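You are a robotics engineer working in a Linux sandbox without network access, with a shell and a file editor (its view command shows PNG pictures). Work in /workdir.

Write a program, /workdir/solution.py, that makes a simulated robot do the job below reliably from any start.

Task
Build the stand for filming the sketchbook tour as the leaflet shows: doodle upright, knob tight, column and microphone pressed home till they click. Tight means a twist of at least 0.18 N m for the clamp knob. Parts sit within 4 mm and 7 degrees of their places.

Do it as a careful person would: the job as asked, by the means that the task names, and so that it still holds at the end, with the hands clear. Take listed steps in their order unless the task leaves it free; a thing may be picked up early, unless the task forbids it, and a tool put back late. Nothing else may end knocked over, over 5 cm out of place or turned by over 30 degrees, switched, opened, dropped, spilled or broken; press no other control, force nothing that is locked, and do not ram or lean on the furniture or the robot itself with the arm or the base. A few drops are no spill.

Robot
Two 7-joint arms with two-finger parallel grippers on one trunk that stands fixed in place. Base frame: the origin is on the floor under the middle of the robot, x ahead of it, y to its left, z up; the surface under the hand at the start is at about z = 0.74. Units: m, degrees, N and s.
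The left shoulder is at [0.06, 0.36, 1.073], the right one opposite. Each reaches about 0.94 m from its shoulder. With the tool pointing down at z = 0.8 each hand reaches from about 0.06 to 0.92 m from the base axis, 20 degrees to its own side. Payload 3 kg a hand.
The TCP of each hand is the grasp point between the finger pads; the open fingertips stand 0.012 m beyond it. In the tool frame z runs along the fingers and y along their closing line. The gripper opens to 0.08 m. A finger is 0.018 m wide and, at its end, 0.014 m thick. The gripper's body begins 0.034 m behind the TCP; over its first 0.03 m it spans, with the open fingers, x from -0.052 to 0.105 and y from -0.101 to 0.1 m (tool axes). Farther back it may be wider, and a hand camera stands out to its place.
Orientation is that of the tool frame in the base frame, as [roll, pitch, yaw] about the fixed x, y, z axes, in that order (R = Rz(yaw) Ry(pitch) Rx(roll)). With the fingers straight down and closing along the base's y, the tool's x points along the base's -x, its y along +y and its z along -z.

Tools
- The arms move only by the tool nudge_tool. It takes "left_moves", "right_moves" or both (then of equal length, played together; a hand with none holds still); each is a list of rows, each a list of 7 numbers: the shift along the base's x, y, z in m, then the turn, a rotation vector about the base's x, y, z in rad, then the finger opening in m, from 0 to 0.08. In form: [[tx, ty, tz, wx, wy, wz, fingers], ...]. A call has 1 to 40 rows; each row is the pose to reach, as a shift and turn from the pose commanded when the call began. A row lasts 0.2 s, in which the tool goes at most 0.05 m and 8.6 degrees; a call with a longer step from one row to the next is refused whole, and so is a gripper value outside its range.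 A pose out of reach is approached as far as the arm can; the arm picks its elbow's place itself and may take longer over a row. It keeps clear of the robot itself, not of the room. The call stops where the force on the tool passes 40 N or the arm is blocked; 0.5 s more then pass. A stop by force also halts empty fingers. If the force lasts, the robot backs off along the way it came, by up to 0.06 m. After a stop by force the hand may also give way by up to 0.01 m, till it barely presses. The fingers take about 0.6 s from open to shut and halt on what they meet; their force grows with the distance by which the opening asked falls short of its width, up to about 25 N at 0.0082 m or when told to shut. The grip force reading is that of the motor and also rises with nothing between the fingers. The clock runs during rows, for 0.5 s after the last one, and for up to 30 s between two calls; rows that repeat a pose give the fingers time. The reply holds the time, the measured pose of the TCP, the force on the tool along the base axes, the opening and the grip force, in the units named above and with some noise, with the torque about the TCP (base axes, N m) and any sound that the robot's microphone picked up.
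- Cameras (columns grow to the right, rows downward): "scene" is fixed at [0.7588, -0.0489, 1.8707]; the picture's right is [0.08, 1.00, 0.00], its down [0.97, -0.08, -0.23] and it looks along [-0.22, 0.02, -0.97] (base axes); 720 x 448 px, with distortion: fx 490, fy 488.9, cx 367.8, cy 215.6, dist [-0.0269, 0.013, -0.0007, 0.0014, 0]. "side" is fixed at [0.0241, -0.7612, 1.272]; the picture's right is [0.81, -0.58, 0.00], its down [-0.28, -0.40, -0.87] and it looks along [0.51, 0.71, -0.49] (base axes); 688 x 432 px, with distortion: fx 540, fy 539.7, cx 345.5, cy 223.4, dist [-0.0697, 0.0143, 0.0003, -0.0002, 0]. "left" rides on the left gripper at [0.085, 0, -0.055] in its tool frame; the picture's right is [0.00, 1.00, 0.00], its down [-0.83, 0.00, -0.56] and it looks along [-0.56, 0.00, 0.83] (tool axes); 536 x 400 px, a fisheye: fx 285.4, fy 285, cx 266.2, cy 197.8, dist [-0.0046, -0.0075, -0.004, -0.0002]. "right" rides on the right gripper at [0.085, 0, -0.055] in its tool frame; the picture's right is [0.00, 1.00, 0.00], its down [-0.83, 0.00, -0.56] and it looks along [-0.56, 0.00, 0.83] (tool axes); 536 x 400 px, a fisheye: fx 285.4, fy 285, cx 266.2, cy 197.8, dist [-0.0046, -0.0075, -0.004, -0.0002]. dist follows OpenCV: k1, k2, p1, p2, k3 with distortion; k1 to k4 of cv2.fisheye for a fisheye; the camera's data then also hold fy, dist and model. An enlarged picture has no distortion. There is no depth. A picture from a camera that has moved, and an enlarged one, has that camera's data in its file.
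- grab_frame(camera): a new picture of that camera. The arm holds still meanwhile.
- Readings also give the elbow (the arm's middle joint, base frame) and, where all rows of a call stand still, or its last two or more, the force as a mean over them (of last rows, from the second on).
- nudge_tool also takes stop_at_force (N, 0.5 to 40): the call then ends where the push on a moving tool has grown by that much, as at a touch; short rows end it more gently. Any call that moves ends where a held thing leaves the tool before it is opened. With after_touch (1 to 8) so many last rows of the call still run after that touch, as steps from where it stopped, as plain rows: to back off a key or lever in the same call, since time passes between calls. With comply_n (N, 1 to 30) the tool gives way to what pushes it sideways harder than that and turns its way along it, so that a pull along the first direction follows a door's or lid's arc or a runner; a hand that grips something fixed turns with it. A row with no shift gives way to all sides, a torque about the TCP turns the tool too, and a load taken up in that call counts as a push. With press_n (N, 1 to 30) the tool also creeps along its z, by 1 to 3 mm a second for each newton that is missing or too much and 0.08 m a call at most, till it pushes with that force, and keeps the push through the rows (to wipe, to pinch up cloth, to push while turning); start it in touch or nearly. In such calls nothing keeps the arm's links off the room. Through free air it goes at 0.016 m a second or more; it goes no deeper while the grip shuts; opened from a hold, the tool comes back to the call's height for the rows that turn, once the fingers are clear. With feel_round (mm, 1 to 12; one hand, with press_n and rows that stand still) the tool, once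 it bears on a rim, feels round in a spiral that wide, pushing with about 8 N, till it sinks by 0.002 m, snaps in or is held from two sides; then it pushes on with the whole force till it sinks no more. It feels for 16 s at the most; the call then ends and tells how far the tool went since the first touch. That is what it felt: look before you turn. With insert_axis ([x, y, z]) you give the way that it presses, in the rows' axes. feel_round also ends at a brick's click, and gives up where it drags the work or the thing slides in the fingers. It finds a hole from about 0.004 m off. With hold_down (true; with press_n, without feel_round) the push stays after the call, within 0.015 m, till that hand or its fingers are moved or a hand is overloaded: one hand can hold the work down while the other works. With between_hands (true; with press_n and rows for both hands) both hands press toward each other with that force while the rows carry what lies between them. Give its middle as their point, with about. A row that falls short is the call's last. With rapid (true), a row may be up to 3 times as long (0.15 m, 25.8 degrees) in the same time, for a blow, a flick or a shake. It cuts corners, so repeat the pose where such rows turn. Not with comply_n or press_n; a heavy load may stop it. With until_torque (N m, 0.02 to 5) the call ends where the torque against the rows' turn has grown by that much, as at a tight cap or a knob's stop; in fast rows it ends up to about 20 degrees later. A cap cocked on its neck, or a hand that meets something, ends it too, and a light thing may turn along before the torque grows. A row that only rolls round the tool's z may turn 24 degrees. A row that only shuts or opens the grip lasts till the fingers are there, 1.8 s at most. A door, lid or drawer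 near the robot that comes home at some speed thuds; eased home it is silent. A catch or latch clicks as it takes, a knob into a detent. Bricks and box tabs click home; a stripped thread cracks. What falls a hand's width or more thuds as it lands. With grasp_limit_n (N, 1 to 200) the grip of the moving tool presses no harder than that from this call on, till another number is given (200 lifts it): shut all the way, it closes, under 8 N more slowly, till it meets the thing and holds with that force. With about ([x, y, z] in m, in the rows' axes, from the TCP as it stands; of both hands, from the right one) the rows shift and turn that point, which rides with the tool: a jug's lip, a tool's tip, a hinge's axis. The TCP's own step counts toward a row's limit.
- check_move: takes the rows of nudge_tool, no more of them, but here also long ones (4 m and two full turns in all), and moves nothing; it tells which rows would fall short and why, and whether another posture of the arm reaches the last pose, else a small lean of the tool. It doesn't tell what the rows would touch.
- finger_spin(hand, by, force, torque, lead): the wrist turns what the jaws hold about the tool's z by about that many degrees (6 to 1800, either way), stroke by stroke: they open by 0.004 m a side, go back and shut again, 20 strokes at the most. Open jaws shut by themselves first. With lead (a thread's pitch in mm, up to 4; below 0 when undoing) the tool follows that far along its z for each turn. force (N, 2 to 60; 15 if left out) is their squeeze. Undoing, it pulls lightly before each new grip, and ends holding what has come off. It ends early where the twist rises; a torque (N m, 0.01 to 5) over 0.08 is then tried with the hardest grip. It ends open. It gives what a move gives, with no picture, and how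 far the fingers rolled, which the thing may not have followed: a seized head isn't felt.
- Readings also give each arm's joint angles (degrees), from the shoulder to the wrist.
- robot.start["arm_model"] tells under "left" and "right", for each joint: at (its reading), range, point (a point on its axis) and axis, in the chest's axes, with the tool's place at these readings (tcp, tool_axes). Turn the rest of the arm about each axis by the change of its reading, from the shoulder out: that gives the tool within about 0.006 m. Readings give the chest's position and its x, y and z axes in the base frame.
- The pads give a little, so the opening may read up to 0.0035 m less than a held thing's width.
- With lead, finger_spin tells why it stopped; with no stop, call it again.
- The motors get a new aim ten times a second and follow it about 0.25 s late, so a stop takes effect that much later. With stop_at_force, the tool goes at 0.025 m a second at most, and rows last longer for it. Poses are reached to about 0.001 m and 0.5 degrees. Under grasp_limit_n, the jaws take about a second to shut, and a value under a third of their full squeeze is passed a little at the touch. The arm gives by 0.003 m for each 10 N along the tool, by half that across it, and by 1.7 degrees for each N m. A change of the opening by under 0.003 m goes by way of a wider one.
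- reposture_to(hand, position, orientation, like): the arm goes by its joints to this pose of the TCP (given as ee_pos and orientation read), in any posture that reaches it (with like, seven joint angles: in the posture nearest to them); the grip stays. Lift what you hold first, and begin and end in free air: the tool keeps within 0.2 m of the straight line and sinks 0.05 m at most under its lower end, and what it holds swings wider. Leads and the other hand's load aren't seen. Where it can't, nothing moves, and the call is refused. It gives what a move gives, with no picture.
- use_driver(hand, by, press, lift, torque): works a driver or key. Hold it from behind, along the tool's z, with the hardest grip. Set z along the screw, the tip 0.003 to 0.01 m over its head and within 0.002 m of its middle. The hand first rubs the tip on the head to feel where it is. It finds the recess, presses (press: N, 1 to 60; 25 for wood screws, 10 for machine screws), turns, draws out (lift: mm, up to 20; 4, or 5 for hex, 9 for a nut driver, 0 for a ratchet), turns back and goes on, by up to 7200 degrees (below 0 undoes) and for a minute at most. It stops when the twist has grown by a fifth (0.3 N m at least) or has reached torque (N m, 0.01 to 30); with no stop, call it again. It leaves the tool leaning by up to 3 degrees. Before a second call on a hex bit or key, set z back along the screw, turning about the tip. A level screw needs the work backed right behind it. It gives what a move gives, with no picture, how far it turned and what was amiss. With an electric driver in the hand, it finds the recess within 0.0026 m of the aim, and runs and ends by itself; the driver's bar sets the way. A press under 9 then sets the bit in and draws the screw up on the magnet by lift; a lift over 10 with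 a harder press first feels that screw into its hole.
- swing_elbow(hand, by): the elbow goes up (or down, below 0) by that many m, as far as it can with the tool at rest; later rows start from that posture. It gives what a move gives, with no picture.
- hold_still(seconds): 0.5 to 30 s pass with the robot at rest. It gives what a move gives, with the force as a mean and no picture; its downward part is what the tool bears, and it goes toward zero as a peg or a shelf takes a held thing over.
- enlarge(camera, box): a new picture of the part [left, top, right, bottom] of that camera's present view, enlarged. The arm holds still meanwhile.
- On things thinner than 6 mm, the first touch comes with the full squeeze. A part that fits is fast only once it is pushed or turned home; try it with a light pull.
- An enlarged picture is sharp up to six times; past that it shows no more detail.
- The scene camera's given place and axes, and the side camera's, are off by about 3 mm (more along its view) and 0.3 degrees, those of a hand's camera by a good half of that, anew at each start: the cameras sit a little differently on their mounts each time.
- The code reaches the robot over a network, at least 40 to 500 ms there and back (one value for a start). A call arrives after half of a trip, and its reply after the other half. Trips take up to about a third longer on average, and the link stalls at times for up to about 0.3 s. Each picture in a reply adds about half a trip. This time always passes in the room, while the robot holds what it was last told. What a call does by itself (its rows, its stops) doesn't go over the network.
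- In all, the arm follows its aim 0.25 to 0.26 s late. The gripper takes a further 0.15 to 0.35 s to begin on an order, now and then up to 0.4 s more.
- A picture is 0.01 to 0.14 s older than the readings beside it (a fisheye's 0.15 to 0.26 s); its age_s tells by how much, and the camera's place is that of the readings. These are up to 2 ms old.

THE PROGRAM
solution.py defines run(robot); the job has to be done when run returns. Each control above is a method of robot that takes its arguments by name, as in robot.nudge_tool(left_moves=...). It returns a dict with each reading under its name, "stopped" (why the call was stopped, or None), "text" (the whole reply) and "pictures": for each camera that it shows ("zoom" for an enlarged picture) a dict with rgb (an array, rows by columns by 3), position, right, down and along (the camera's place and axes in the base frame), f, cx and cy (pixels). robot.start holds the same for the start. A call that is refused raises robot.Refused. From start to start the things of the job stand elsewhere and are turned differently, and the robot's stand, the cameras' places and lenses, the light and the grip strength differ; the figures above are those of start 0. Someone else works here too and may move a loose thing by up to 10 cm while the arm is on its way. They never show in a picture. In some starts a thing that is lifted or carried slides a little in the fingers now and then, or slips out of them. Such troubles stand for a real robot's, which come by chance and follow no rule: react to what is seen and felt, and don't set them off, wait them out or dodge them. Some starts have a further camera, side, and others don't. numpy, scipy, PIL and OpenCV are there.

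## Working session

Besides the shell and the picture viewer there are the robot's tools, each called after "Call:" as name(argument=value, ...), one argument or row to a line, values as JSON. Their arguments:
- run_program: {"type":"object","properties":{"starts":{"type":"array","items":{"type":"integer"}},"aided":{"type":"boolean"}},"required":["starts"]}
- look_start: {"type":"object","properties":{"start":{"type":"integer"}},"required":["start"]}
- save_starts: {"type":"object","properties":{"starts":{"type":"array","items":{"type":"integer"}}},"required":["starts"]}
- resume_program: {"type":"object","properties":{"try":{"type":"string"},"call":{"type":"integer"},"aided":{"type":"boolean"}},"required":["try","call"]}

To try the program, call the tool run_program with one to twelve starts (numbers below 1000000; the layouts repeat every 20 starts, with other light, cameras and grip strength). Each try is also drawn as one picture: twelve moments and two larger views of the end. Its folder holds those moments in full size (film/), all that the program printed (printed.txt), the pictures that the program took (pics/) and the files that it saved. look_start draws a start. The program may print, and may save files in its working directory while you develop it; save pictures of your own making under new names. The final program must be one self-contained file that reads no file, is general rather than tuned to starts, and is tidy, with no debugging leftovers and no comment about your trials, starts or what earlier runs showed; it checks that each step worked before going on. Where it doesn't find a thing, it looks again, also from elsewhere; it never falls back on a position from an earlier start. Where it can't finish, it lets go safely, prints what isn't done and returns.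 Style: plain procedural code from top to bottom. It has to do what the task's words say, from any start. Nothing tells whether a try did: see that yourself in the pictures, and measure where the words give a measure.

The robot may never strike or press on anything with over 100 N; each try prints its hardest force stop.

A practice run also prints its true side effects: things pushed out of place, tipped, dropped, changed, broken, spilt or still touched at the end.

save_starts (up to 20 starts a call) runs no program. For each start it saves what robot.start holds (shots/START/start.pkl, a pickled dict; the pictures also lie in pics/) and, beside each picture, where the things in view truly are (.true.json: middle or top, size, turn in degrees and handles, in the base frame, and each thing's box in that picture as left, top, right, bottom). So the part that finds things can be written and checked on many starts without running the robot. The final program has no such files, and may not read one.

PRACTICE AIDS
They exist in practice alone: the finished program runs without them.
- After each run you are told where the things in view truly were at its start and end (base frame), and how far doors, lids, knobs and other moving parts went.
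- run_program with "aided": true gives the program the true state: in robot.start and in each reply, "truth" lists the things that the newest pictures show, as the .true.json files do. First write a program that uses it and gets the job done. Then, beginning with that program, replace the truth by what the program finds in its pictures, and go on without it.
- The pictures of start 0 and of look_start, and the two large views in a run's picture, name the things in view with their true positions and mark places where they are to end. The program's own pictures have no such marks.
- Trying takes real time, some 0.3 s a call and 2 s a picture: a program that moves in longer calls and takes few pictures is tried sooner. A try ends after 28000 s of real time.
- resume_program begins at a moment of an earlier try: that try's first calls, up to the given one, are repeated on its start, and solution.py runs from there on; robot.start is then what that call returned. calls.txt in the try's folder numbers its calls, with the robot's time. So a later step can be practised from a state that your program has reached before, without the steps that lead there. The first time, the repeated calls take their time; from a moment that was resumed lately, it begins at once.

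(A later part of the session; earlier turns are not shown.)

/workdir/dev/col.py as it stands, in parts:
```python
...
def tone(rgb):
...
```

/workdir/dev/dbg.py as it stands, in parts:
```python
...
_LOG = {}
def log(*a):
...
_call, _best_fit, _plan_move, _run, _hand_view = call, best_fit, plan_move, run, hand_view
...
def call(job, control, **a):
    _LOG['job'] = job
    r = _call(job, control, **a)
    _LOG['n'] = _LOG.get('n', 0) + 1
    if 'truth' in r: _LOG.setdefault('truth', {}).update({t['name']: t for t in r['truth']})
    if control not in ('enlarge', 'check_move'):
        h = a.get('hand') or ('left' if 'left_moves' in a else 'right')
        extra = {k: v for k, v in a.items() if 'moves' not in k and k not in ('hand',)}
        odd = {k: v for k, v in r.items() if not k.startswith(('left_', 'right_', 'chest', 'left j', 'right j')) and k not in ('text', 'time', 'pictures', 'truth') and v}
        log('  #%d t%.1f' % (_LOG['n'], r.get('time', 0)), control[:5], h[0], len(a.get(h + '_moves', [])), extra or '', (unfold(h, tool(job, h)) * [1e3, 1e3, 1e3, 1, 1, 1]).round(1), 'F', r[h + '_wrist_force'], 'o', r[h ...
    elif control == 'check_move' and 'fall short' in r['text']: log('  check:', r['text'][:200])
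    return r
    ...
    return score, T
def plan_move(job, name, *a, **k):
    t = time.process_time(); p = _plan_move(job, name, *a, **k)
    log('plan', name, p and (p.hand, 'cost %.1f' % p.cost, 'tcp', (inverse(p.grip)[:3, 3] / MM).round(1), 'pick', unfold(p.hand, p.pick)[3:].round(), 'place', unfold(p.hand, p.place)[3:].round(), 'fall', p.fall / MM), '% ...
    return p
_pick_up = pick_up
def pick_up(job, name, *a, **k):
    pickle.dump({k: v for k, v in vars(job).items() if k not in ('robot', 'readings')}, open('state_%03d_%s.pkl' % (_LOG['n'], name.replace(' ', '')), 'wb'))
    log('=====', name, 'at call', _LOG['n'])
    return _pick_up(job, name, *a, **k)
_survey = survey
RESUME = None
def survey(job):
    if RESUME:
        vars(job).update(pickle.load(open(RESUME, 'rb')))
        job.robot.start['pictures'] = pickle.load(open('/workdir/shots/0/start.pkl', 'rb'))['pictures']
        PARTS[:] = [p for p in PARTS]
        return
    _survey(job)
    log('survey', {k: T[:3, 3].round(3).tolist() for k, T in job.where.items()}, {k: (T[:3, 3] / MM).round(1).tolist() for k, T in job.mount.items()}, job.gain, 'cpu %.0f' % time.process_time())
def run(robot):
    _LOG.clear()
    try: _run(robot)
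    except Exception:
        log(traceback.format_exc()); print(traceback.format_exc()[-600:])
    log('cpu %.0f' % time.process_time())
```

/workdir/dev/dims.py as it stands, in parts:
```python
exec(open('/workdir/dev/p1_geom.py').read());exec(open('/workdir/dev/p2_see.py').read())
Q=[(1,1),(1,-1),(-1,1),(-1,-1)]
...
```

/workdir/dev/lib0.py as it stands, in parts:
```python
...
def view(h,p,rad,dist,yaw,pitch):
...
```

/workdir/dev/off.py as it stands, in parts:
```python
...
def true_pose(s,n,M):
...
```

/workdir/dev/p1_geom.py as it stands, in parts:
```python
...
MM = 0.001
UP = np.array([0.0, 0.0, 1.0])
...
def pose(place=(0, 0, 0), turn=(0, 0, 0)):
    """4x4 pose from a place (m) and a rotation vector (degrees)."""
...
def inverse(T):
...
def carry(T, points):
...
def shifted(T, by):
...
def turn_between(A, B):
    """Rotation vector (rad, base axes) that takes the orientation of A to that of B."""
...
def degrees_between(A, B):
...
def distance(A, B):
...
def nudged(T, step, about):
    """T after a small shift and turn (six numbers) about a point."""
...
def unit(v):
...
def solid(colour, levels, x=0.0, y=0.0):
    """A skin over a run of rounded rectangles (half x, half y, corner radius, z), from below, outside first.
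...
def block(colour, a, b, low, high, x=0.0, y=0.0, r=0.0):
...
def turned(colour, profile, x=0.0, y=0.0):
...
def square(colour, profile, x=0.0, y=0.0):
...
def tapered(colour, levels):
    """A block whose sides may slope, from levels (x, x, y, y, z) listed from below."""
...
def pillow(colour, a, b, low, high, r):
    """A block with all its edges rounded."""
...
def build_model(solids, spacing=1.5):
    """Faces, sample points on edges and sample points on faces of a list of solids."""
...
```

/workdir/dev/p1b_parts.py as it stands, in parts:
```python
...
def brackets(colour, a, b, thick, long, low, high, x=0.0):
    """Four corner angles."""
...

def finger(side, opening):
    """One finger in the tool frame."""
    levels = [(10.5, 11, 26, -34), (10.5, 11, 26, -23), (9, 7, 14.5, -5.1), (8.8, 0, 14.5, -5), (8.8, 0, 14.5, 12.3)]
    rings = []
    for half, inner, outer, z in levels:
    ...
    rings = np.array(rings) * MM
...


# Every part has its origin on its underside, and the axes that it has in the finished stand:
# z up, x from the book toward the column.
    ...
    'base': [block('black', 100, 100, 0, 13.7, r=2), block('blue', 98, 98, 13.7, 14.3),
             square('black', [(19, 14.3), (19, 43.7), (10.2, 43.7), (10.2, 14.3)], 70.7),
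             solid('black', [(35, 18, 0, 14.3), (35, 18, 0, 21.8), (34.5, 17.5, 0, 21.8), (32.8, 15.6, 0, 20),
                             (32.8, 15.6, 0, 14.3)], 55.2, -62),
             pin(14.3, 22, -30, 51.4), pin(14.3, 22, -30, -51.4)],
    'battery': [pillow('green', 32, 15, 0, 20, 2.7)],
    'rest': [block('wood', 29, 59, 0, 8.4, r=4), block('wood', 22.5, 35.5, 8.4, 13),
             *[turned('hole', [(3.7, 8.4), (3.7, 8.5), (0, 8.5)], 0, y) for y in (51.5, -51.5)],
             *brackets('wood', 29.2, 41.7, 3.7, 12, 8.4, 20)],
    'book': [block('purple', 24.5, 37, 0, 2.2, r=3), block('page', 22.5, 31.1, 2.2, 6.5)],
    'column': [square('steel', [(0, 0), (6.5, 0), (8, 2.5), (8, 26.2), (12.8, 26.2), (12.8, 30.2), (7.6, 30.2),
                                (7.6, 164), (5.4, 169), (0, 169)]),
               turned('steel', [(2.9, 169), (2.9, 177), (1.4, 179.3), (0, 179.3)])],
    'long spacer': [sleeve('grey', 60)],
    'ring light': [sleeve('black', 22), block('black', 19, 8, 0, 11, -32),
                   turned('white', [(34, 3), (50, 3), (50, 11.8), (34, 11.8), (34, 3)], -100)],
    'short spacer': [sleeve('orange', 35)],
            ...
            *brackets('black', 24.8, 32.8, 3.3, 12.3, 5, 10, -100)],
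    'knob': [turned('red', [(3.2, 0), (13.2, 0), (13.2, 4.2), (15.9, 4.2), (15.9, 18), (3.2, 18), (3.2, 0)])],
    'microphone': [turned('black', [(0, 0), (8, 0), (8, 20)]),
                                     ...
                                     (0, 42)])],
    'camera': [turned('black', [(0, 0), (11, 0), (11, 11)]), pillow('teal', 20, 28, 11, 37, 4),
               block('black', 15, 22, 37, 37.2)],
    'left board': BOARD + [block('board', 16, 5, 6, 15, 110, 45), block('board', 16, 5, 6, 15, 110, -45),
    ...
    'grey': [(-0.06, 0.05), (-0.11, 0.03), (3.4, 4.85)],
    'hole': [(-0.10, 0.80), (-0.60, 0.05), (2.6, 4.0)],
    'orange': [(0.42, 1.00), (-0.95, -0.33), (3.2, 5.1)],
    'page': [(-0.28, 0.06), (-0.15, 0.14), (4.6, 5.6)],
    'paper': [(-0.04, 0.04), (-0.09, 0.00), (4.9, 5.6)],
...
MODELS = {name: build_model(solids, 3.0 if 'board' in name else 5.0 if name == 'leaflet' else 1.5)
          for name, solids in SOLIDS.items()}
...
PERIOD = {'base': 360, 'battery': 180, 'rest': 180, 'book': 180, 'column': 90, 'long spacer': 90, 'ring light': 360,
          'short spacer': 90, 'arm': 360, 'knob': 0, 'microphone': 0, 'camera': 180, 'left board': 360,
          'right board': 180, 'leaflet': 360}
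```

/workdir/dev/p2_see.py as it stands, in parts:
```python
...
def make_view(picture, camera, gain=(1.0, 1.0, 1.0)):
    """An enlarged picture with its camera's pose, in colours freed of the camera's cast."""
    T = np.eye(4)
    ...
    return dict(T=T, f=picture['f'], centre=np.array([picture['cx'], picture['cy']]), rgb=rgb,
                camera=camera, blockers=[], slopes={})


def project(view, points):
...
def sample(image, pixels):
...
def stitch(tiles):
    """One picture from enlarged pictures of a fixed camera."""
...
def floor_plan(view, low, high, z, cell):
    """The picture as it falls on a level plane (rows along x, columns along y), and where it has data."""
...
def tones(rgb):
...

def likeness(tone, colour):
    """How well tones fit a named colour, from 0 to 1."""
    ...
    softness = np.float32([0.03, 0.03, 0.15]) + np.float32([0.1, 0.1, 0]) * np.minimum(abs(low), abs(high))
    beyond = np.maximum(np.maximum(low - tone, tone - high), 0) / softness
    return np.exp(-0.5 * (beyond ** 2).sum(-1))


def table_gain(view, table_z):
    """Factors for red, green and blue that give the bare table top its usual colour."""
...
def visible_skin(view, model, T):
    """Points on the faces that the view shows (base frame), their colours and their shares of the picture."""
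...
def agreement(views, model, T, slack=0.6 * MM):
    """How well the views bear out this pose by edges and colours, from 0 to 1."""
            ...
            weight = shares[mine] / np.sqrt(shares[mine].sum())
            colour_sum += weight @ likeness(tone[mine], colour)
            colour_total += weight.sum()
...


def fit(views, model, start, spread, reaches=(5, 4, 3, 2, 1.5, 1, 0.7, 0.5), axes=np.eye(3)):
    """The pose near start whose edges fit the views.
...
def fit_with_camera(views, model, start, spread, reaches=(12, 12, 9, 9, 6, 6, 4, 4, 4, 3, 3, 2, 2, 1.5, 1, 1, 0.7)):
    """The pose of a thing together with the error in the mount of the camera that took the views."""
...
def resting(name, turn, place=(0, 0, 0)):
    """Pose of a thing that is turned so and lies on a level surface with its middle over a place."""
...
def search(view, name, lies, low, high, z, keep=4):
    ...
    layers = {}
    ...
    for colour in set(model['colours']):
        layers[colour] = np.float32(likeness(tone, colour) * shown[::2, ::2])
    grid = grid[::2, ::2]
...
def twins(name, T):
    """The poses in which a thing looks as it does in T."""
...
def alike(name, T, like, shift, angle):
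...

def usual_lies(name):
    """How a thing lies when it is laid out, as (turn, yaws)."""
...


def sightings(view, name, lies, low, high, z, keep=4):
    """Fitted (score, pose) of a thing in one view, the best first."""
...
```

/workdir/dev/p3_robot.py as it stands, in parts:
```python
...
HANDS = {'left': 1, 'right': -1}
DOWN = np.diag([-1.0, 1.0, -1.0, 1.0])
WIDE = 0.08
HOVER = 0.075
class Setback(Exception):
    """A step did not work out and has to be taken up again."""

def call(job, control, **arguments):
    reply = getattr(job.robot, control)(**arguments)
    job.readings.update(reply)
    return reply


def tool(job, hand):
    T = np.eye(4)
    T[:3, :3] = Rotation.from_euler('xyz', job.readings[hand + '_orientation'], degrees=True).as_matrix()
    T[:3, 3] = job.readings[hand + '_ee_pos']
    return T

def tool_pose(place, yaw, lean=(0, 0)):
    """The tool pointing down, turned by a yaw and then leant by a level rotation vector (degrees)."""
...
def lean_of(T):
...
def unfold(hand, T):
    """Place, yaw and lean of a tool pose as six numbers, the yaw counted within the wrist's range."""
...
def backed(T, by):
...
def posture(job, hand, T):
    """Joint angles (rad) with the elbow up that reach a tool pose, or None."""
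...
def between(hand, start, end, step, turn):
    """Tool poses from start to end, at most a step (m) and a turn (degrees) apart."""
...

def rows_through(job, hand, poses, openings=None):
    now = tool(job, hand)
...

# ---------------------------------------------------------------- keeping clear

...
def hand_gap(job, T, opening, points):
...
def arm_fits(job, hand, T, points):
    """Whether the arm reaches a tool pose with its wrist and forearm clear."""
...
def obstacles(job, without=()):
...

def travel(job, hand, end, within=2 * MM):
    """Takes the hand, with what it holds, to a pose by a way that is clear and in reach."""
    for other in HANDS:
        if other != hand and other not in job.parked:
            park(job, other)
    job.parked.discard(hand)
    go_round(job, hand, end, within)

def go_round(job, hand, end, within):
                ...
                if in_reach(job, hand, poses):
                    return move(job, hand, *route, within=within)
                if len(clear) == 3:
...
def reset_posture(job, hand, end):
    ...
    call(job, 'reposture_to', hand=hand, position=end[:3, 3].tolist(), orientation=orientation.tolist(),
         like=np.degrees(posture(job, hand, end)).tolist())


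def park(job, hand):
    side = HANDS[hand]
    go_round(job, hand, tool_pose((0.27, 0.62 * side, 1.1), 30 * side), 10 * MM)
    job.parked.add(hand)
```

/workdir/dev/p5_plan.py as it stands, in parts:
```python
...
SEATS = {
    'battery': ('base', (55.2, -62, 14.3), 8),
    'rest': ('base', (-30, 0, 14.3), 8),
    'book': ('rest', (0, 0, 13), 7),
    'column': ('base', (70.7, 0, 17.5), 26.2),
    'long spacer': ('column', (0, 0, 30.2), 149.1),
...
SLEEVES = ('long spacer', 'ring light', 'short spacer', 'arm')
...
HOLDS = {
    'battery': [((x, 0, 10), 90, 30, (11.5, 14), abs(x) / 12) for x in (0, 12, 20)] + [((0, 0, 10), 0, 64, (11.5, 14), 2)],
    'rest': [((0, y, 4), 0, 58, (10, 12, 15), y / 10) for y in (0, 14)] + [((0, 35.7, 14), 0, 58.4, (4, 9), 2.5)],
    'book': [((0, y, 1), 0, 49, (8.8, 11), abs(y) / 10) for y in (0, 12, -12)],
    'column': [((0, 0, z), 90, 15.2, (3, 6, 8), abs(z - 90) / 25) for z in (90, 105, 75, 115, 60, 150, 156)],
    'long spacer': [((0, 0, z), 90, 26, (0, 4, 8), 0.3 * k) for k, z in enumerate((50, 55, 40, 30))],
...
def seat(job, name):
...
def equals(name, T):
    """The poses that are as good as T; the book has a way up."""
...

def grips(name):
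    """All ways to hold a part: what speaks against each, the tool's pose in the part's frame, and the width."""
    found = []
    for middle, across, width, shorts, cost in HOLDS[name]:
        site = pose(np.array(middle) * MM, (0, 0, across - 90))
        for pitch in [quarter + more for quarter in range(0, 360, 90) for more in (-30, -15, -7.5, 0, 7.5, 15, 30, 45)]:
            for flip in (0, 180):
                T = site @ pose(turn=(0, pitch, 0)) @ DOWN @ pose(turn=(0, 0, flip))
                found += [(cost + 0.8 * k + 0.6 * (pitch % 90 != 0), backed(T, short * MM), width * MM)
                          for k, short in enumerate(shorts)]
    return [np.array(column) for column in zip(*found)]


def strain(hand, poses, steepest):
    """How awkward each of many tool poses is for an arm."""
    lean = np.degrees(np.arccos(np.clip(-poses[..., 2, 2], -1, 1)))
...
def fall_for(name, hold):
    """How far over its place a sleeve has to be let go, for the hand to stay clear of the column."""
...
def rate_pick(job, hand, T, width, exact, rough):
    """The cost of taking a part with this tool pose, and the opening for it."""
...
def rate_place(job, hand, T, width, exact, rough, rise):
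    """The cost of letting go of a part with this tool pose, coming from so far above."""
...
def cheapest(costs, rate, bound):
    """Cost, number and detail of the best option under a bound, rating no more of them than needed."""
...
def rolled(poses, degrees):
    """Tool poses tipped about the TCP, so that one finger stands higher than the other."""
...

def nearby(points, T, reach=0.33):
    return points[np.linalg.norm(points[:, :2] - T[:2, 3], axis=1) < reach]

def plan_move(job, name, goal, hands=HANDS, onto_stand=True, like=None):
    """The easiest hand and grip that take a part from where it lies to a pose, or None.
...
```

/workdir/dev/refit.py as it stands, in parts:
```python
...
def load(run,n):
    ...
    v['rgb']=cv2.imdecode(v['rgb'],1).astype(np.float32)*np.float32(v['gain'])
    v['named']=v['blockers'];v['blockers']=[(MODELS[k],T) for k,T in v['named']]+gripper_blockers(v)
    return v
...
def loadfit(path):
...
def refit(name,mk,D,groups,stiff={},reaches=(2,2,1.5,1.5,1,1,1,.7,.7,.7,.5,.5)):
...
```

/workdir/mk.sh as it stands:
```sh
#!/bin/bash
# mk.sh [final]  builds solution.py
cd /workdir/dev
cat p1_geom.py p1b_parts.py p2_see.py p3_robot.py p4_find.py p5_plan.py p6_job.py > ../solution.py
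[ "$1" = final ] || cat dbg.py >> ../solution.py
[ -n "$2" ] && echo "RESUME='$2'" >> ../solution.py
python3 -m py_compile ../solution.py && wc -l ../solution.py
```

```bash
cd /workdir && python3 - <<'EOF'
def sub(path, pairs):
    s=open(path).read()
    for a,b in pairs:
        assert s.count(a)==1,(path,a,s.count(a))
        s=s.replace(a,b)
    open(path,'w').write(s)
s=open('dev/p1b_parts.py').read()
a=s.index('def finger(side');b=s.index('# Every part has its origin')
s=s[:a]+'''def gripper_model(opening):
    """The fingers and the palm as they hide things from the hand's camera, in the tool frame."""
    half = opening / MM / 2
    levels = [(11.5, 10, 27, -38), (11.5, 10, 27, -23), (9.5, 7, 15.5, -5.1), (9.5, 0, 15.5, -5), (9.5, 0, 15.5, 11.5)]
    fingers = [tapered('black', [(-x, x, side * (half + inner), side * (half + outer), z)
                                 for x, inner, outer, z in levels]) for side in (1, -1)]
    return build_model(fingers + [block('grey', 21, 100, -90, -36)], 20)


'''+s[b:]
open('dev/p1b_parts.py','w').write(s)
sub('dev/p1b_parts.py',[
("square('black', [(19, 14.3), (19, 43.7), (10.2, 43.7), (10.2, 14.3)], 70.7),",
 "square('black', [(0, 14.3), (19, 14.3), (19, 43.6), (10.3, 43.6), (8.8, 41.2), (8.8, 14.4)], 70.7),"),
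("""solid('black', [(35, 18, 0, 14.3), (35, 18, 0, 21.8), (34.5, 17.5, 0, 21.8), (32.8, 15.6, 0, 20),
                             (32.8, 15.6, 0, 14.3)], 55.2, -62),""",
"""solid('black', [(35.1, 18.2, 0, 14.3), (35.1, 18.2, 0, 21.6), (34.6, 17.5, 0, 21.6), (32.5, 15.3, 0, 18.5),
                             (32.5, 15.3, 0, 14.3)], 55.2, -62.1),"""),
("""    'rest': [block('wood', 29, 59, 0, 8.4, r=4), block('wood', 22.5, 35.5, 8.4, 13),
             *[turned('hole', [(3.7, 8.4), (3.7, 8.5), (0, 8.5)], 0, y) for y in (51.5, -51.5)],
             *brackets('wood', 29.2, 41.7, 3.7, 12, 8.4, 20)],""",
"""    'rest': [block('wood', 29.1, 59.3, 0, 9, r=4), block('wood', 22.2, 34.9, 9, 17.2),
             *[turned('hole', [(3.7, 9), (3.7, 9.1), (0, 9.1)], 0, y) for y in (51.5, -51.5)],
             *brackets('wood', 29.2, 41.9, 3.8, 12, 9, 20.2)],"""),
("""[(0, 0), (6.5, 0), (8, 2.5), (8, 26.2), (12.8, 26.2), (12.8, 30.2), (7.6, 30.2),
                                (7.6, 164), (5.4, 169), (0, 169)]),
               turned('steel', [(2.9, 169), (2.9, 177),""",
"""[(0, 0), (6.5, 0), (8, 2.6), (8, 26.3), (12.8, 26.3), (12.8, 30.2), (7.6, 30.2),
                                (7.6, 161.3), (5.6, 167.6), (0, 167.6)]),
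               turned('steel', [(2.9, 167.6), (2.9, 177),"""),
("block('black', 19, 8, 0, 11, -32),","block('black', 19, 7.8, 0, 11.3, -32),"),
("[(34, 3), (50, 3), (50, 11.8), (34, 11.8), (34, 3)], -100)","[(34, 2.9), (50.1, 2.9), (50.1, 11.3), (34, 11.3), (34, 2.9)], -99.8)"),
("[(3.2, 0), (13.2, 0), (13.2, 4.2), (15.9, 4.2), (15.9, 18), (3.2, 18), (3.2, 0)]","[(3.3, 0), (13, 0), (13, 5.5), (16, 5.5), (16, 18.2), (3.3, 18.2), (3.3, 0)]"),
("""[(0, 0), (11, 0), (11, 11)]), pillow('teal', 20, 28, 11, 37, 4),
               block('black', 15, 22, 37, 37.2)]""","""[(0, 0), (11.4, 0), (11.4, 10.4)]), pillow('teal', 20.1, 28, 10.4, 36.5, 4.3),
               block('black', 15.1, 22, 36.5, 36.7)]"""),
("'hole': [(-0.10, 0.80), (-0.60, 0.05), (2.6, 4.0)]","'hole': [(-0.20, 0.80), (-0.70, 0.05), (2.6, 4.3)]"),
("'page': [(-0.28, 0.06), (-0.15, 0.14), (4.6, 5.6)]","'page': [(-0.28, 0.08), (-0.18, 0.14), (4.5, 5.6)]"),
])
sub('dev/p2_see.py',[
("camera=camera, blockers=[], slopes={})","leeway=1.0 if camera == 'scene' else 2.5, blockers=[], slopes={})"),
("def likeness(tone, colour):","def likeness(tone, colour, leeway=1.0):"),
("np.maximum(np.maximum(low - tone, tone - high), 0) / softness","np.maximum(np.maximum(low - tone, tone - high), 0) / (leeway * softness)"),
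("weight @ likeness(tone[mine], colour)","weight @ likeness(tone[mine], colour, view['leeway'])"),
("likeness(tone, colour) * shown[::2, ::2]","likeness(tone, colour, view['leeway']) * shown[::2, ::2]"),
])
s=open('dev/p2_see.py').read()
a=s.index('def usual_lies');b=s.index('def sightings')
s=s[:a]+'''def ways_to_lie(name, fallen=False):
    """How a thing lies when it is laid out, or else may lie after a fall, as (turn, yaws)."""
    step = np.clip(0.25 / MODELS[name]['radius'], 3, 10)
    if name not in TUMBLES:
        return [((0, 0, 0), np.arange(-24, 25, step))]
    upright = [] if name == 'column' else [((0, 0, 0), np.arange(0, PERIOD[name] or 1, step))]
    return upright + [(turn, np.arange(0, 360, step)) for turn in TUMBLES[name] if fallen or not upright]


'''+s[b:]
open('dev/p2_see.py','w').write(s)
open('dev/p1b_parts.py','a').write('''
# The turns (degrees) in which a part can rest other than upright.
TUMBLES = {'battery': [(90, 0, 0)], 'rest': [(180, 0, 0)], 'book': [(180, 0, 0)], 'column': [(90, 0, 0)],
           'long spacer': [(90, 0, 0)], 'ring light': [(179.9, 0, -6.5)], 'short spacer': [(90, 0, 0)],
           'arm': [(179.8, 0, -8)], 'knob': [(90, 0, 0), (180, 0, 0)], 'microphone': [(84, 0, 0)],
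           'camera': [(32, 0, 0), (0, 51, 0), (90, 0, 0), (0, 90, 0), (180, 0, 0)]}
''')
s=open('dev/p3_robot.py').read()
a=s.index('def call(job');b=s.index('def tool(job')
s=s[:a]+'''def call(job, control, **arguments):
    try:
        reply = getattr(job.robot, control)(**arguments)
    except job.robot.Refused as refusal:
        raise Setback('the robot refused a call: %s' % refusal)
    job.readings.update(reply)
    job.sounds += ' %s' % reply.get('heard', '')
    return reply


'''+s[b:]
a=s.index('def rows_through');b=s.index('# ---------------------------------------------------------------- keeping clear')
s=s[:a]+'''def rows_through(job, hand, poses):
    now, last, rows = tool(job, hand), np.zeros(3), []
    for T in poses:
        turn = turn_between(now, T)
        last = turn - 2 * np.pi * unit(turn) if np.linalg.norm(turn - last) > np.pi else turn
        rows.append([*map(float, T[:3, 3] - now[:3, 3]), *map(float, last), float(job.opening[hand])])
    return rows


def check_held(job):
    """Notes it if the held part has left the fingers."""
    held = job.held
    if held and job.readings[held.hand + '_opening'] < held.width - 7 * MM:
        job.held = None
        job.last_seen[held.name] = carry(tool(job, held.hand) @ held.grip, MODELS[held.name]['middle'])
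        raise Setback('the %s slipped out of the fingers' % held.name)


def play(job, hand, poses, **options):
    """Takes the tool through poses, one for each row. Tells why it was stopped, if it was."""
    while poses:
        now = tool(job, hand)
        count = next((k for k, T in enumerate(poses) if k == 40 or degrees_between(now, T) > 165), len(poses))
        reply = call(job, 'nudge_tool', **{hand + '_moves': rows_through(job, hand, poses[:count])}, **options)
        check_held(job)
        if reply['stopped']:
            return reply['stopped']
        poses = poses[count:]
    return None


def arrived(job, hand, end, shift, angle):
    return distance(tool(job, hand), end) < shift and degrees_between(tool(job, hand), end) < angle


def move(job, hand, *ends):
    """Moves through free air by way of some poses."""
    for way in (ends, ends[-1:]):
        poses = [tool(job, hand)]
        for end in way:
            poses += between(hand, poses[-1], end, 0.03 if job.held else 0.04, 7)
        stopped = play(job, hand, poses[1:] + poses[-1:] * 2)
        if stopped:
            raise Setback('the %s arm was stopped: %s' % (hand, stopped))
        if arrived(job, hand, ends[-1], 6 * MM, 2):
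            return
    raise Setback('the %s arm fell short' % hand)


def feel(job, hand, end, force=6, step=4 * MM):
    """Moves finely until the tool is at a pose or touches something. Tells whether it touched."""
    poses = between(hand, tool(job, hand), end, step, 2)
    return play(job, hand, poses + poses[-1:], stop_at_force=force, comply_n=30) is not None


def settle(job, hand, end):
    """Goes to a pose close by as exactly as the arm can."""
    for _ in range(3):
        if feel(job, hand, end):
            raise Setback('the %s hand met something' % hand)
        if arrived(job, hand, end, 0.6 * MM, 0.5):
            break


def set_fingers(job, hand, opening):
    job.opening[hand] = opening
    call(job, 'nudge_tool', **{hand + '_moves': rows_through(job, hand, [tool(job, hand)] * 3)})


'''+s[b:]
s=s.replace("def travel(job, hand, end, within=2 * MM):","def travel(job, hand, end):").replace("go_round(job, hand, end, within)","go_round(job, hand, end)").replace(", within=within)",")").replace("30 * side), 10 * MM)","30 * side))")
s=s.replace("""like=np.degrees(posture(job, hand, end)).tolist())
""","""like=np.degrees(posture(job, hand, end)).tolist())
    check_held(job)
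""")
open('dev/p3_robot.py','w').write(s)
EOF
sed -i "s/v\['named'\]=v\['blockers'\];/v['leeway']=2.5;v['named']=v['blockers'];/" dev/refit.py
cat > /tmp/r7.py <<'EOF'
exec(open('/workdir/dev/refit.py').read())
for p in sorted(glob.glob('/workdir/runs/006_start1/v/*.fit')):
    f=loadfit(p);n=f['name'];T=fit(f['V'],MODELS[n],f['T'],f['spread'],(3,2,1.5,1,.7,.5),f['axes'])
    print(p[27:-4],'%.2f -> %.2f'%(f['score'],agreement(f['V'],MODELS[n],T)),(T[:3,3]-f['T'][:3,3])/MM)
print(Rotation.from_rotvec(np.radians(TUMBLES['ring light'][0])).as_matrix())
EOF
OMP_NUM_THREADS=1 python3 /tmp/r7.py
```

```text
047_recognise_battery 0.86 -> 0.88 [0.18 0.04 0.2 ]
050_recognise_battery 0.89 -> 0.89 [-0.02  0.03 -0.07]
063_check_grip_battery 0.73 -> 0.86 [-0.01  0.03  0.01]
064_refit_parent_base 0.59 -> 0.68 [-0.16  0.09  0.16]
072_put_in_place_battery 0.92 -> 0.94 [-0.17 -0.01  0.3 ]
075_recognise_rest 0.47 -> 0.68 [-0.43  0.7  -1.56]
079_recognise_rest 0.52 -> 0.70 [-0.03  0.29 -0.88]
095_check_grip_rest 0.49 -> 0.76 [ 0.02  0.51 -0.99]
096_refit_parent_base 0.51 -> 0.55 [0.03 0.14 0.1 ]
104_put_in_place_rest 0.57 -> 0.77 [-0.01  0.46 -1.2 ]
110_recognise_book 0.58 -> 0.69 [-0.07 -0.09 -0.23]
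114_recognise_book 0.62 -> 0.74 [-0.   -0.05 -0.05]
133_check_grip_book 0.42 -> 0.56 [ 0.19  0.24 -0.02]
134_refit_parent_rest 0.48 -> 0.67 [-0.04  0.11  0.03]
142_put_in_place_book 0.45 -> 0.59 [ 0.13 -0.18  0.55]
147_recognise_column 0.68 -> 0.75 [-0.29 -0.44  0.84]
150_recognise_column 0.62 -> 0.65 [ 0.1  -0.03 -0.18]
166_check_grip_column 0.63 -> 0.73 [ 0.04 -0.04  0.03]
167_refit_parent_base 0.50 -> 0.51 [-0.39 -0.27 -0.05]
173_put_in_place_column 0.71 -> 0.73 [-0.06 -0.22  0.08]
178_recognise_longspacer 0.59 -> 0.74 [-0. -0.  0.]
182_recognise_longspacer 0.52 -> 0.71 [ 0.01 -0.01 -0.09]
196_check_grip_longspacer 0.58 -> 0.78 [ 0.08 -0.    0.03]
197_refit_parent_column 0.62 -> 0.57 [ 0.16 -0.08  0.  ]
205_put_in_place_longspacer 0.77 -> 0.91 [-0.01 -0.    0.05]
210_recognise_ringlight 0.36 -> 0.63 [-0.16  0.36  0.38]
214_recognise_ringlight 0.37 -> 0.64 [-0.17  0.21  0.19]
225_check_grip_ringlight 0.17 -> 0.28 [-0.12  0.01  0.22]
[[ 1.   -0.   -0.07]
 [ 0.   -1.    0.  ]
 [-0.07 -0.   -1.  ]]
```

```bash
cd /workdir && sed -i 's/(179.9, 0, -6.5)/(179.9, 0, 6.5)/; s/(179.8, 0, -8)/(179.8, 0, 8.6)/' dev/p1b_parts.py && cat > dev/p4_find.py <<'EOF'


# ---------------------------------------------------------------- finding things

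CAMERA = pose((0.085, 0, -0.055)) @ pose(turn=(0, -34.16, 0)) @ pose(turn=(0, 0, 90))
BASE_BLUE = np.array([94.0, 125.0, 136.0])
TABLE_AREA = (0.24, -0.72), (0.98, 0.56)
PARTS = ['battery', 'rest', 'book', 'column', 'long spacer', 'ring light', 'short spacer', 'arm', 'knob',
         'microphone', 'camera']
SURE = 0.35
RAISED = {'book': 11 * MM, 'column': 7 * MM}
AROUND = np.vstack([np.eye(3), -np.eye(3)])


def middle_of(name, T):
    return carry(T, MODELS[name]['middle'])


def outline_points(name, T, margin=0.0):
    points = carry(T, MODELS[name]['shell'][::20])
    return points + margin * unit(points - points.mean(0))


def level_at(job, points):
    """Height of the surface under some points."""
    level = np.full(np.shape(points)[:-1], job.table)
    for name, top in [('left board', 6), ('right board', 6), ('base', 14.3)]:
        if name in job.where:
            inside = (abs(carry(inverse(job.where[name]), points)[..., :2]) < MODELS[name]['half'][:2]).all(-1)
            level = np.where(inside, job.table + top * MM, level)
    return level


def blockers(job):
    found = [(MODELS[name], T) for name, T in job.where.items() if 'board' not in name]
    if job.held:
        found.append((MODELS[job.held.name], tool(job, job.held.hand) @ job.held.grip))
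    return found


def hand_view(job, hand, points):
    """An enlarged picture of some points from a hand's camera."""
    lens = job.robot.start['pictures'][hand]
    height, width = lens['rgb'].shape[:2]
    local = carry(inverse(tool(job, hand) @ CAMERA), points)
    angle = np.minimum(np.arctan2(np.linalg.norm(local[:, :2], axis=1), local[:, 2]), 0.8)
    pixels = [lens['cx'], lens['cy']] + lens['f'] * angle[:, None] * unit(local[:, :2])
    half = np.clip(np.ptp(pixels, axis=0).max() / 2 + 14, 50, 170)
    middle = np.clip((pixels.min(0) + pixels.max(0)) / 2, half, [width - 1 - half, height - 1 - half])
    picture = call(job, 'enlarge', camera=hand, box=[int(n) for n in (*(middle - half), *(middle + half))])
    view = make_view(picture['pictures']['zoom'], hand, job.gain[hand])
    view['T'] = view['T'] @ job.mount[hand]
    view['blockers'] = blockers(job) + [(gripper_model(job.readings[hand + '_opening']), tool(job, hand))]
    return view


def scene_view(job):
    """The whole picture of the scene camera, put together from enlarged parts, with both hands out of the way."""
    for hand in HANDS:
        park(job, hand)
    height, width = job.robot.start['pictures']['scene']['rgb'].shape[:2]
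    tiles = []
    for row in range(3):
        for column in range(3):
            left, top = column * (width - 12) // 3, row * (height - 8) // 3
            box = [left, top, left + (width - 12) // 3 + 12, top + (height - 8) // 3 + 8]
            tiles.append(call(job, 'enlarge', camera='scene', box=box)['pictures']['zoom'])
    picture = stitch(tiles)
    view = make_view(picture, 'scene', table_gain(make_view(picture, 'scene'), job.table))
    view['T'] = view['T'] @ job.mount['scene']
    view['blockers'] = [(MODELS[name], job.where[name]) for name in job.fitted[1:]]
    return view


def aim(point, reach, yaw, pitch):
    """The tool pose whose camera looks at a point from so far; at pitch -34 it looks straight down."""
    T = pose(turn=(0, 0, yaw)) @ pose(turn=(0, -pitch, 0)) @ DOWN
    return shifted(T, point - carry(T @ CAMERA, (0, 0, reach)))


def view_from(job, hand, poses, points):
    """A view of some points from the first of the tool poses that is clear and in reach, or None."""
    things = obstacles(job)
    for T in poses:
        if hand_gap(job, T, WIDE, things) > 20 * MM and arm_fits(job, hand, T, things):
            job.opening[hand] = WIDE
            travel(job, hand, T)
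            return hand_view(job, hand, points)
    return None


def views_round(job, hand, points, reach, sides):
    """Views of some points from several sides (yaw, pitch), as far as the arm gets there."""
    side, middle = HANDS[hand], (points.min(0) + points.max(0)) / 2
    for yaw, pitch in sides:
        poses = [aim(middle, reach + further, side * yaw * share, pitch + more)
                 for more in (0, 10, 20) for share in (1, 0.6) for further in (0, 0.04, 0.1)]
        view = view_from(job, hand, poses, points)
        if view:
            yield view


def calibrate(job, hand):
    """Learns from views of the base how a hand's camera sits on its mount and how it tints."""
    model, base = MODELS['base'], job.where['base']
    views = list(views_round(job, hand, outline_points('base', base), 0.24, [(30, -30), (-60, -10), (0, 5), (65, -12)]))
    if len(views) > 2:
        skin, colours, _ = visible_skin(views[0], model, base)
        gain = BASE_BLUE / np.median(sample(views[0]['rgb'], project(views[0], skin[colours == 'blue'])), axis=0)
        views = [dict(view, rgb=view['rgb'] * np.float32(gain), slopes={}) for view in views]
        T, mount = fit_with_camera(views, model, base, (20, 20, 10, 0.1, 0.1, 5))
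        if min(agreement([dict(view, T=view['T'] @ mount)], model, T) for view in views) > 0.55:
            job.where['base'], job.table = T, T[2, 3]
            job.mount[hand], job.gain[hand] = job.mount[hand] @ mount, job.gain[hand] * gain
            return
    raise Setback('the %s camera does not make out the base' % hand)


def overlaps(job, name, T):
    """Whether a thing in this pose would be inside one that is already known."""
    mine = carry(T, MODELS[name]['shell'][::5])[:, :2]
    for other, place in job.where.items():
        if other != name and other in PARTS:
            theirs = cKDTree(carry(place, MODELS[other]['shell'])[:, :2])
            if np.mean(theirs.query(mine, distance_upper_bound=3 * MM)[0] < 1) > 0.45:
                return True
    return False


def find_clutter(job, view):
    """Points round any large coloured heap, such as a cloth, that belongs to no known thing."""
    rgb, shown, grid = floor_plan(view, (0.2, -0.95), (1.1, 0.7), job.table + 0.03, 5 * MM)
    heap = np.uint8(shown & (likeness(tones(rgb) * [1, 1, 0] + [0, 0, 4.5], 'yellow') > 0.2))
    heap = cv2.morphologyEx(cv2.morphologyEx(heap, cv2.MORPH_CLOSE, np.ones((3, 3))), cv2.MORPH_OPEN, np.ones((9, 9)))
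    depth = cv2.distanceTransform(heap, cv2.DIST_L2, 3) * 5 * MM
    job.clutter = grid[depth > 0] + np.minimum(2.5 * depth[depth > 0], 0.085)[:, None] * UP


def spot(job, view, name, area=TABLE_AREA, least=0.2):
    """Looks for a thing in the scene camera's view and notes where it seems to be. Tells whether it was seen."""
    level = job.table + (2 * MM + RAISED.get(name, 0) if name in PARTS else 0)
    for score, T in sightings(view, name, ways_to_lie(name, name in job.last_seen), *area, level, 7):
        if score > least and not (name in PARTS and overlaps(job, name, T)):
            job.where[name] = T
            return True
    return False


def survey(job):
    """Finds the base, calibrates the cameras on it, and finds everything else in the scene camera's picture."""
    view = scene_view(job)
    if not spot(job, view, 'base', least=0.1):
        raise Setback('the base is not to be seen')
    seen = job.where['base']
    x, y = seen[:2, 3]
    areas = {'leaflet': ((x + 0.17, y - 0.3), (x + 0.45, y + 0.3)),
             'left board': ((x - 0.2, y + 0.2), (x + 0.2, y + 0.45)),
             'right board': ((x - 0.2, y - 0.45), (x + 0.2, y - 0.2))}
    find_clutter(job, view)
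    spot(job, view, 'leaflet', areas['leaflet'], 0)
    for hand in HANDS:
        calibrate(job, hand)
    seen = fit([view], MODELS['base'], seen, (20, 20, 1, 0.02, 0.02, 1), (3, 3, 2, 2, 1.5, 1.5))
    correction = inverse(view['T']) @ job.where['base'] @ inverse(seen) @ view['T']
    job.mount['scene'], view['T'] = job.mount['scene'] @ correction, view['T'] @ correction
    for name, area in areas.items():
        spot(job, view, name, area, 0)
    for name in sorted(PARTS, key=lambda name: name == 'long spacer'):
        spot(job, view, name)
    feet = [carry(T, MODELS[name]['shell']) for name, T in job.where.items() if name != 'leaflet']
    job.table_top = cv2.convexHull(np.float32(np.concatenate(feet)[:, :2]))


def move_stand(job, T):
    """Notes that the base, with all that is on it, stands in another pose."""
    change = T @ inverse(job.where['base'])
    for name in job.fitted:
        job.where[name] = change @ job.where[name]


def take_stock(job):
    """Looks from above for things that are no longer where they were."""
    view = scene_view(job)
    find_clutter(job, view)
    base = job.where['base']
    score = agreement([view], MODELS['base'], base, 1.5 * MM)
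    if score < 0.4 and spot(job, view, 'base', (base[:2, 3] - 0.13, base[:2, 3] + 0.13), score + 0.1):
        found, job.where['base'] = job.where['base'], base
        move_stand(job, found)
    for name in PARTS:
        if name not in job.fitted:
            score = 0
            if name in job.where:
                score = best_fit([view], name, [job.where[name]], (2, 2, 1, 1, 1, 2), (2, 1.5))[0]
            if score < SURE:
                spot(job, view, name, least=max(0.2, score + 0.15))


def best_fit(views, name, starts, spread, reaches=(8, 6, 5, 4, 3, 2, 1.5, 1, 0.7, 0.5), axes=np.eye(3)):
    """Score and pose of the best fit from several starts."""
    fits = [fit(views, MODELS[name], start, spread, reaches, axes) for start in starts]
    return max(((agreement(views, MODELS[name], T), T) for T in fits), key=lambda entry: entry[0])


def jostled(name, T, steps, axes=np.eye(3)):
    """T after each of some shifts and turns (three mm, three degrees) along and about the axes."""
    about = middle_of(name, T)
    return [nudged(T, np.concatenate([axes @ step[:3] * MM, axes @ np.radians(step[3:])]), about) for step in steps]


def doodle_upright(views, T):
    """The book's pose, or that half a turn on: the one with the blue sky toward +x and the sand toward -x."""
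    sky = np.array([(x, y, 6.5) for x in np.linspace(12, 19, 6) for y in np.linspace(-26, 26, 20)]) * MM
    blueness = 0
    for view in views:
        tone = [tones(sample(view['rgb'], project(view, carry(T, sky * [side, 1, 1])))) for side in (1, -1)]
        blueness += np.median(tone[0][:, 1] - tone[0][:, 0]) - np.median(tone[1][:, 1] - tone[1][:, 0])
    return T if blueness > 0 else T @ pose(turn=(0, 0, 180))


def accept(job, views, name, T):
    """Notes a part's pose if every view bears it out. Tells whether they do."""
    if min(agreement([view], MODELS[name], T) for view in views) < SURE:
        return False
    job.where[name] = doodle_upright(views, T) if name == 'book' else T
    return True


def recognise(job, views, name):
    """Fits a part that lies about where it is thought to be. Tells whether it is there."""
    T, spread = job.where[name], (10, 10, 5, 8, 8, 20)
    best = best_fit(views, name, jostled(name, T, [(0, 0, dz, 0, 0, 0) for dz in (0, -4, 5, 11)]), spread)
    if best[0] < 0.65:
        tilts = [(0, 0, 6, a, b, 0) for a, b in [(14, 0), (-14, 0), (0, 14), (0, -14)]]
        starts = [start for T in (T, best[1]) for start in jostled(name, T, tilts, T[:3, :3])]
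        best = max(best, best_fit(views, name, starts, spread), key=lambda entry: entry[0])
    return accept(job, views, name, best[1])


def look_round(job, name, place):
    """Searches for a part round a place with a hand's camera. Tells whether it was found."""
    place = np.array([*place[:2], level_at(job, place)])
    for hand in sorted(HANDS, key=lambda hand: -HANDS[hand] * place[1]):
        views, found = [], []
        for view in views_round(job, hand, place + 0.13 * AROUND * [1, 1, 0], 0.2, [(0, -25), (-60, 0), (60, 0)]):
            views.append(view)
            if len(views) == 1:
                lies = ways_to_lie(name, name in job.last_seen)
                found = sightings(view, name, lies, place[:2] - 0.11, place[:2] + 0.11, place[2], 8)
                found = [T for score, T in found if score > 0.12 and not overlaps(job, name, T)]
                if not found:
                    return False
                continue
            starts = [start for T in found for start in jostled(name, T, [(0, 0, dz, 0, 0, 0) for dz in (0, 9)])]
            if accept(job, [views[0], view], name, best_fit([views[0], view], name, starts, (10, 10, 8, 12, 12, 20))[1]):
                return True
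        if views:
            return False
    return False


def find_again(job, name):
    """Searches for a part where it seems to be, where it was lost, and then all over the table."""
    places = [middle_of(name, job.where.pop(name))] if name in job.where else []
    places += [job.last_seen[name]] if name in job.last_seen else []
    grid = [np.array([x, y, job.table]) for x in (0.38, 0.56, 0.74) for y in np.arange(-0.62, 0.5, 0.18)]
    first = places[-1] if places else job.where['base'][:3, 3]
    for place in places + sorted(grid, key=lambda place: np.linalg.norm(place[:2] - first[:2])):
        if look_round(job, name, place):
            return
    raise Setback('the %s is nowhere to be seen' % name)


def refresh_neighbours(job, view, name):
    """Refits the things round a part, so that the fingers can be kept off them."""
    middle = middle_of(name, job.where[name])
    for other, T in job.where.items():
        near = np.linalg.norm(outline_points(other, T) - middle, axis=1).min() < MODELS[name]['radius'] + 0.05
        if near and other != name and other not in job.fitted:
            spread = (4, 4, 0.1, 0.05, 0.05, 2) if other not in PARTS else (4, 4, 3, 2, 2, 8)
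            score, found = best_fit([view], other, [T], spread)
            if score > SURE and alike(other, found, T, 20 * MM, 15):
                job.where[other] = found


def check_grip(job):
    """Measures how the held part sits in the fingers, where it may have slid."""
    held = job.held
    now = tool(job, held.hand)
    view = hand_view(job, held.hand, outline_points(held.name, now @ held.grip, 6 * MM))
    spread, axes = (3, 0.3, 3, 0.4, 5, 0.4), now[:3, :3]
    score, found = best_fit([view], held.name, [now @ held.grip], spread, (3, 2, 1.5, 1, 0.7, 0.5, 0.5), axes)
    if score < 0.65:
        slides = [(x, 0, z, 0, turn, 0) for x, z in [(0, 0), (6, 0), (-6, 0), (0, 6)] for turn in (0, 12, -12)]
        starts = [now @ pose(np.array(step[:3]) * MM, step[3:]) @ held.grip for step in slides]
        other_score, other = best_fit([view], held.name, starts, spread, axes=axes)
        if other_score > score + 0.05:
            score, found = other_score, other
    if score < SURE:
        raise Setback('the %s is not to be made out in the fingers' % held.name)
    held.grip = inverse(now) @ found
EOF
python3 - <<'EOF'
s=open('/workdir/dev/p5_plan.py').read()
s=s.replace("'book': ('rest', (0, 0, 13), 7)","'book': ('rest', (0, 0, 17.2), 3.5)").replace("(55.2, -62, 14.3), 8)","(55.2, -62.1, 14.3), 7.5)").replace("(70.7, 0, 17.5), 26.2)","(70.7, 0, 17.4), 26.3)")
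s=s.replace("'book': [((0, y, 1), 0, 49, (8.8, 11), abs(y) / 10) for y in (0, 12, -12)],","'book': [((0, y, 1), 0, 49, (5.5, 8.8, 12), abs(y) / 10) for y in (0, 12, -12)],")
s=s.replace("90, 15.2, (3, 6, 8)","90, 16, (3, 6, 8)")
a=s.index('def grips(name)');b=s.index('def strain(')
s=s[:a]+'''def grips(name):
    """All ways to hold a part: what speaks against each, the tool's pose in the part's frame, and the width."""
    found = []
    for middle, across, width, shorts, cost in HOLDS[name]:
        site = pose(np.array(middle) * MM, (0, 0, across - 90))
        for pitch in [quarter + more for quarter in range(0, 360, 90) for more in (-30, -15, -7.5, 0, 7.5, 15, 30, 45)]:
            for flip in (0, 180):
                T = site @ pose(turn=(0, pitch, 0)) @ DOWN @ pose(turn=(0, 0, flip))
                collar_hidden = name in ('ring light', 'arm') and inverse(T)[0, 3] < 0
                found += [(cost + 0.8 * k + (pitch % 90 != 0) + 4 * collar_hidden, backed(T, short * MM), width * MM)
                          for k, short in enumerate(shorts)]
    return [np.array(column) for column in zip(*found)]


'''+s[b:]
a=s.index('def nearby(')
s=s[:a]+'''def surroundings(job, name, poses):
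    """Points on the well known and on the roughly known things near some poses of a part."""
    known = [other for other in job.where if other in job.fitted or 'board' in other]
    clouds = [np.concatenate([carry(job.where[other], MODELS[other]['shell']) for other in known]),
              obstacles(job, known + [name])]
    tree = cKDTree(np.array(poses)[:, :2, 3])
    return [points[tree.query(points[:, :2])[0] < reach] for points, reach in zip(clouds, (0.33, 0.5))]


def plan_move(job, name, goals, onto_stand, like=None):
    """The easiest hand and grip that take a part from where it lies to one of some poses, or None.

    With like, only that plan's hand and grips that are turned about as its are weighed."""
    start = job.where[name]
    exact, rough = surroundings(job, name, [start])
    at_pick = np.concatenate([exact, carry(start, MODELS[name]['shell'])]), rough
    at_place = surroundings(job, name, goals)
    costs, holds, widths = grips(name)
    ends = np.array([T for goal in goals for T in equals(name, goal)])
    picks, places = np.array(equals(name, start)) @ holds[:, None], ends @ holds[:, None]
    rolls = np.array([0, 8, -8, 15, -15] if name == 'column' else [0, 7, -7])
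    roll_costs = np.repeat(abs(rolls) / 5, picks.shape[1])
    picks = np.concatenate([rolled(picks, roll) for roll in rolls], axis=1)
    if like:
        roll_costs = np.where(np.einsum('ijkl,kl->ij', picks[..., :3, :3], like.pick[:3, :3]) > 2.8, roll_costs, np.inf)
    falls = np.zeros(places.shape[:2])
    if onto_stand and name in SLEEVES:
        for k, twin in np.argwhere((places[..., 2, 2] < 0.05) & np.isfinite(roll_costs + costs[:, None]).any(1)[:, None]):
            same = np.flatnonzero(ends[:twin, 2, 2] * ends[twin, 2, 2] > 0)
            falls[k, twin] = falls[k, same[0]] if len(same) else fall_for(name, inverse(goals[0]) @ places[k, twin])
    places[..., 2, 3] += falls
    rise = (SEATS[name][2] + 15) * MM if onto_stand else 0.03
    choices = []
    for hand in [like.hand] if like else HANDS:
        pick_costs = strain(hand, picks, 92) + roll_costs
        place_costs = strain(hand, places, 3 if onto_stand and name == 'knob' else 92) + falls / (5 * MM)
        least = costs + pick_costs.min(1) + place_costs.min(1)
        choices += [(least[k], k, hand, pick_costs[k], place_costs[k]) for k in np.flatnonzero(least < np.inf)]
    best, bound = None, 22
    for least, k, hand, pick_costs, place_costs in sorted(choices, key=lambda choice: choice[0]):
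        if least >= bound:
            break
        place_cost, j, _ = cheapest(
            place_costs, lambda j: rate_place(job, hand, places[k, j], widths[k], *at_place, rise - falls[k, j]),
            bound - costs[k] - pick_costs.min())
        pick_cost, i, opening = cheapest(
            pick_costs, lambda i: rate_pick(job, hand, picks[k, i], widths[k], *at_pick), bound - costs[k] - place_cost)
        if pick_cost < np.inf:
            bound = costs[k] + pick_cost + place_cost
            goal = goals[j * len(goals) // len(ends)]
            best = SimpleNamespace(name=name, hand=hand, grip=inverse(ends[j] @ holds[k]) @ goal, width=widths[k],
                                   pick=picks[k, i], opening=opening, goal=goal, onto_stand=onto_stand,
                                   fall=falls[k, j], cost=bound)
    return best


def sign_of(hand, T):
    """A coarse name for a tool pose, by which one that failed is known again."""
    return hand, *np.rint(T[:3, 3] / 0.02), *np.rint(2 * T[:3, 0])


def free_places(job, name, turn):
    """Poses in which a part that is turned so could rest with room round it, the best for each of some yaws."""
    things = obstacles(job, [name])
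    stand = job.where['base'][:3, 3]
    spots = np.array([(x, y, 0) for x in np.arange(0.36, 0.72, 0.02) for y in np.arange(-0.6, 0.55, 0.02)
                      if cv2.pointPolygonTest(job.table_top, (x, y), True) > 0.03])
    spots[:, 2] = level_at(job, spots)
    trees = {z: cKDTree(things[things[:, 2] > z + 2 * MM, :2]) for z in set(spots[:, 2])}
    places = []
    for yaw in range(0, 360 if any(turn) else PERIOD[name] or 1, 45):
        T = pose(turn=(0, 0, yaw)) @ resting(name, turn)
        feet = spots[:, None] + carry(T, MODELS[name]['shell'][::1 + len(MODELS[name]['shell']) // 60])
        room = np.zeros(len(spots))
        for z, tree in trees.items():
            room[spots[:, 2] == z] = tree.query(feet[spots[:, 2] == z, :, :2], distance_upper_bound=0.2)[0].min(1)
        room *= (level_at(job, feet) == spots[:, 2:]).all(1) & (spots[:, 2] < job.table + 0.01)
        away = np.linalg.norm(spots[:, :2] - stand[:2], axis=1)
        merit = np.minimum(room, 0.07) - 0.15 * abs(spots[:, 0] - 0.5) - 0.05 * abs(away - 0.3)
        if room.max() > 12 * MM:
            places.append(shifted(T, spots[np.argmax(np.where(room > 12 * MM, merit, -1))]))
    return places


def turns_to_rest_in(name):
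    return TUMBLES[name] if name == 'column' else [(0, 0, 0)] + TUMBLES[name]


def plan_fitting(job, name):
    """The next move of a part: to its place, or where that is hard, to a spot from which it is easier."""
    best = plan_move(job, name, [seat(job, name)], True)
    bound = best.cost - 4 if best else np.inf
    for turn in turns_to_rest_in(name):
        places = free_places(job, name, turn) if bound > 5 else []
        first = plan_move(job, name, places, False) if places else None
        if first:
            then = plan_move(SimpleNamespace(**{**vars(job), 'where': {**job.where, name: first.goal}}),
                             name, [seat(job, name)], True)
            cost = 0.5 * first.cost + (then.cost if then else 30 - 20 * first.goal[2, 2])
            if cost < bound:
                best, bound = first, cost
        if best and not any(turn):
            break
    if best is None:
        raise Setback('no grip takes the %s toward its place' % name)
    return best
'''
open('/workdir/dev/p5_plan.py','w').write(s)
s=open('/workdir/dev/p3_robot.py').read()
s=s.replace("""        if other != hand and other not in job.parked:
""","""        if other != hand:
""").replace("""    side = HANDS[hand]
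    go_round(job, hand, tool_pose((0.27, 0.62 * side, 1.1), 30 * side))
    job.parked.add(hand)""","""    if hand not in job.parked:
        go_round(job, hand, tool_pose((0.27, 0.62 * HANDS[hand], 1.1), 30 * HANDS[hand]))
        job.parked.add(hand)""")
open('/workdir/dev/p3_robot.py','w').write(s)
EOF
cat > dev/p6_job.py <<'EOF'


# ---------------------------------------------------------------- picking up

def replan(job, plan):
    """The plan brought up to date with what has been seen since."""
    goals = [seat(job, plan.name) if plan.onto_stand else plan.goal]
    fresh = plan_move(job, plan.name, goals, plan.onto_stand, plan)
    if fresh is None or fresh.cost > plan.cost + 4:
        fresh = plan_fitting(job, plan.name) if plan.onto_stand else plan_move(job, plan.name, goals, False)
    if fresh is None:
        raise Setback('no grip takes the %s' % plan.name)
    return fresh


def side_look(job, plan):
    """A view of a part from beside the way that the hand will take to it."""
    start = tool(job, plan.hand)[:3, 3]
    beside = [plan.pick @ pose((x, y, -z)) for z in (0.11, 0.15) for x, y in [(0, 0.08), (0, -0.08), (0.06, 0), (-0.05, 0)]]
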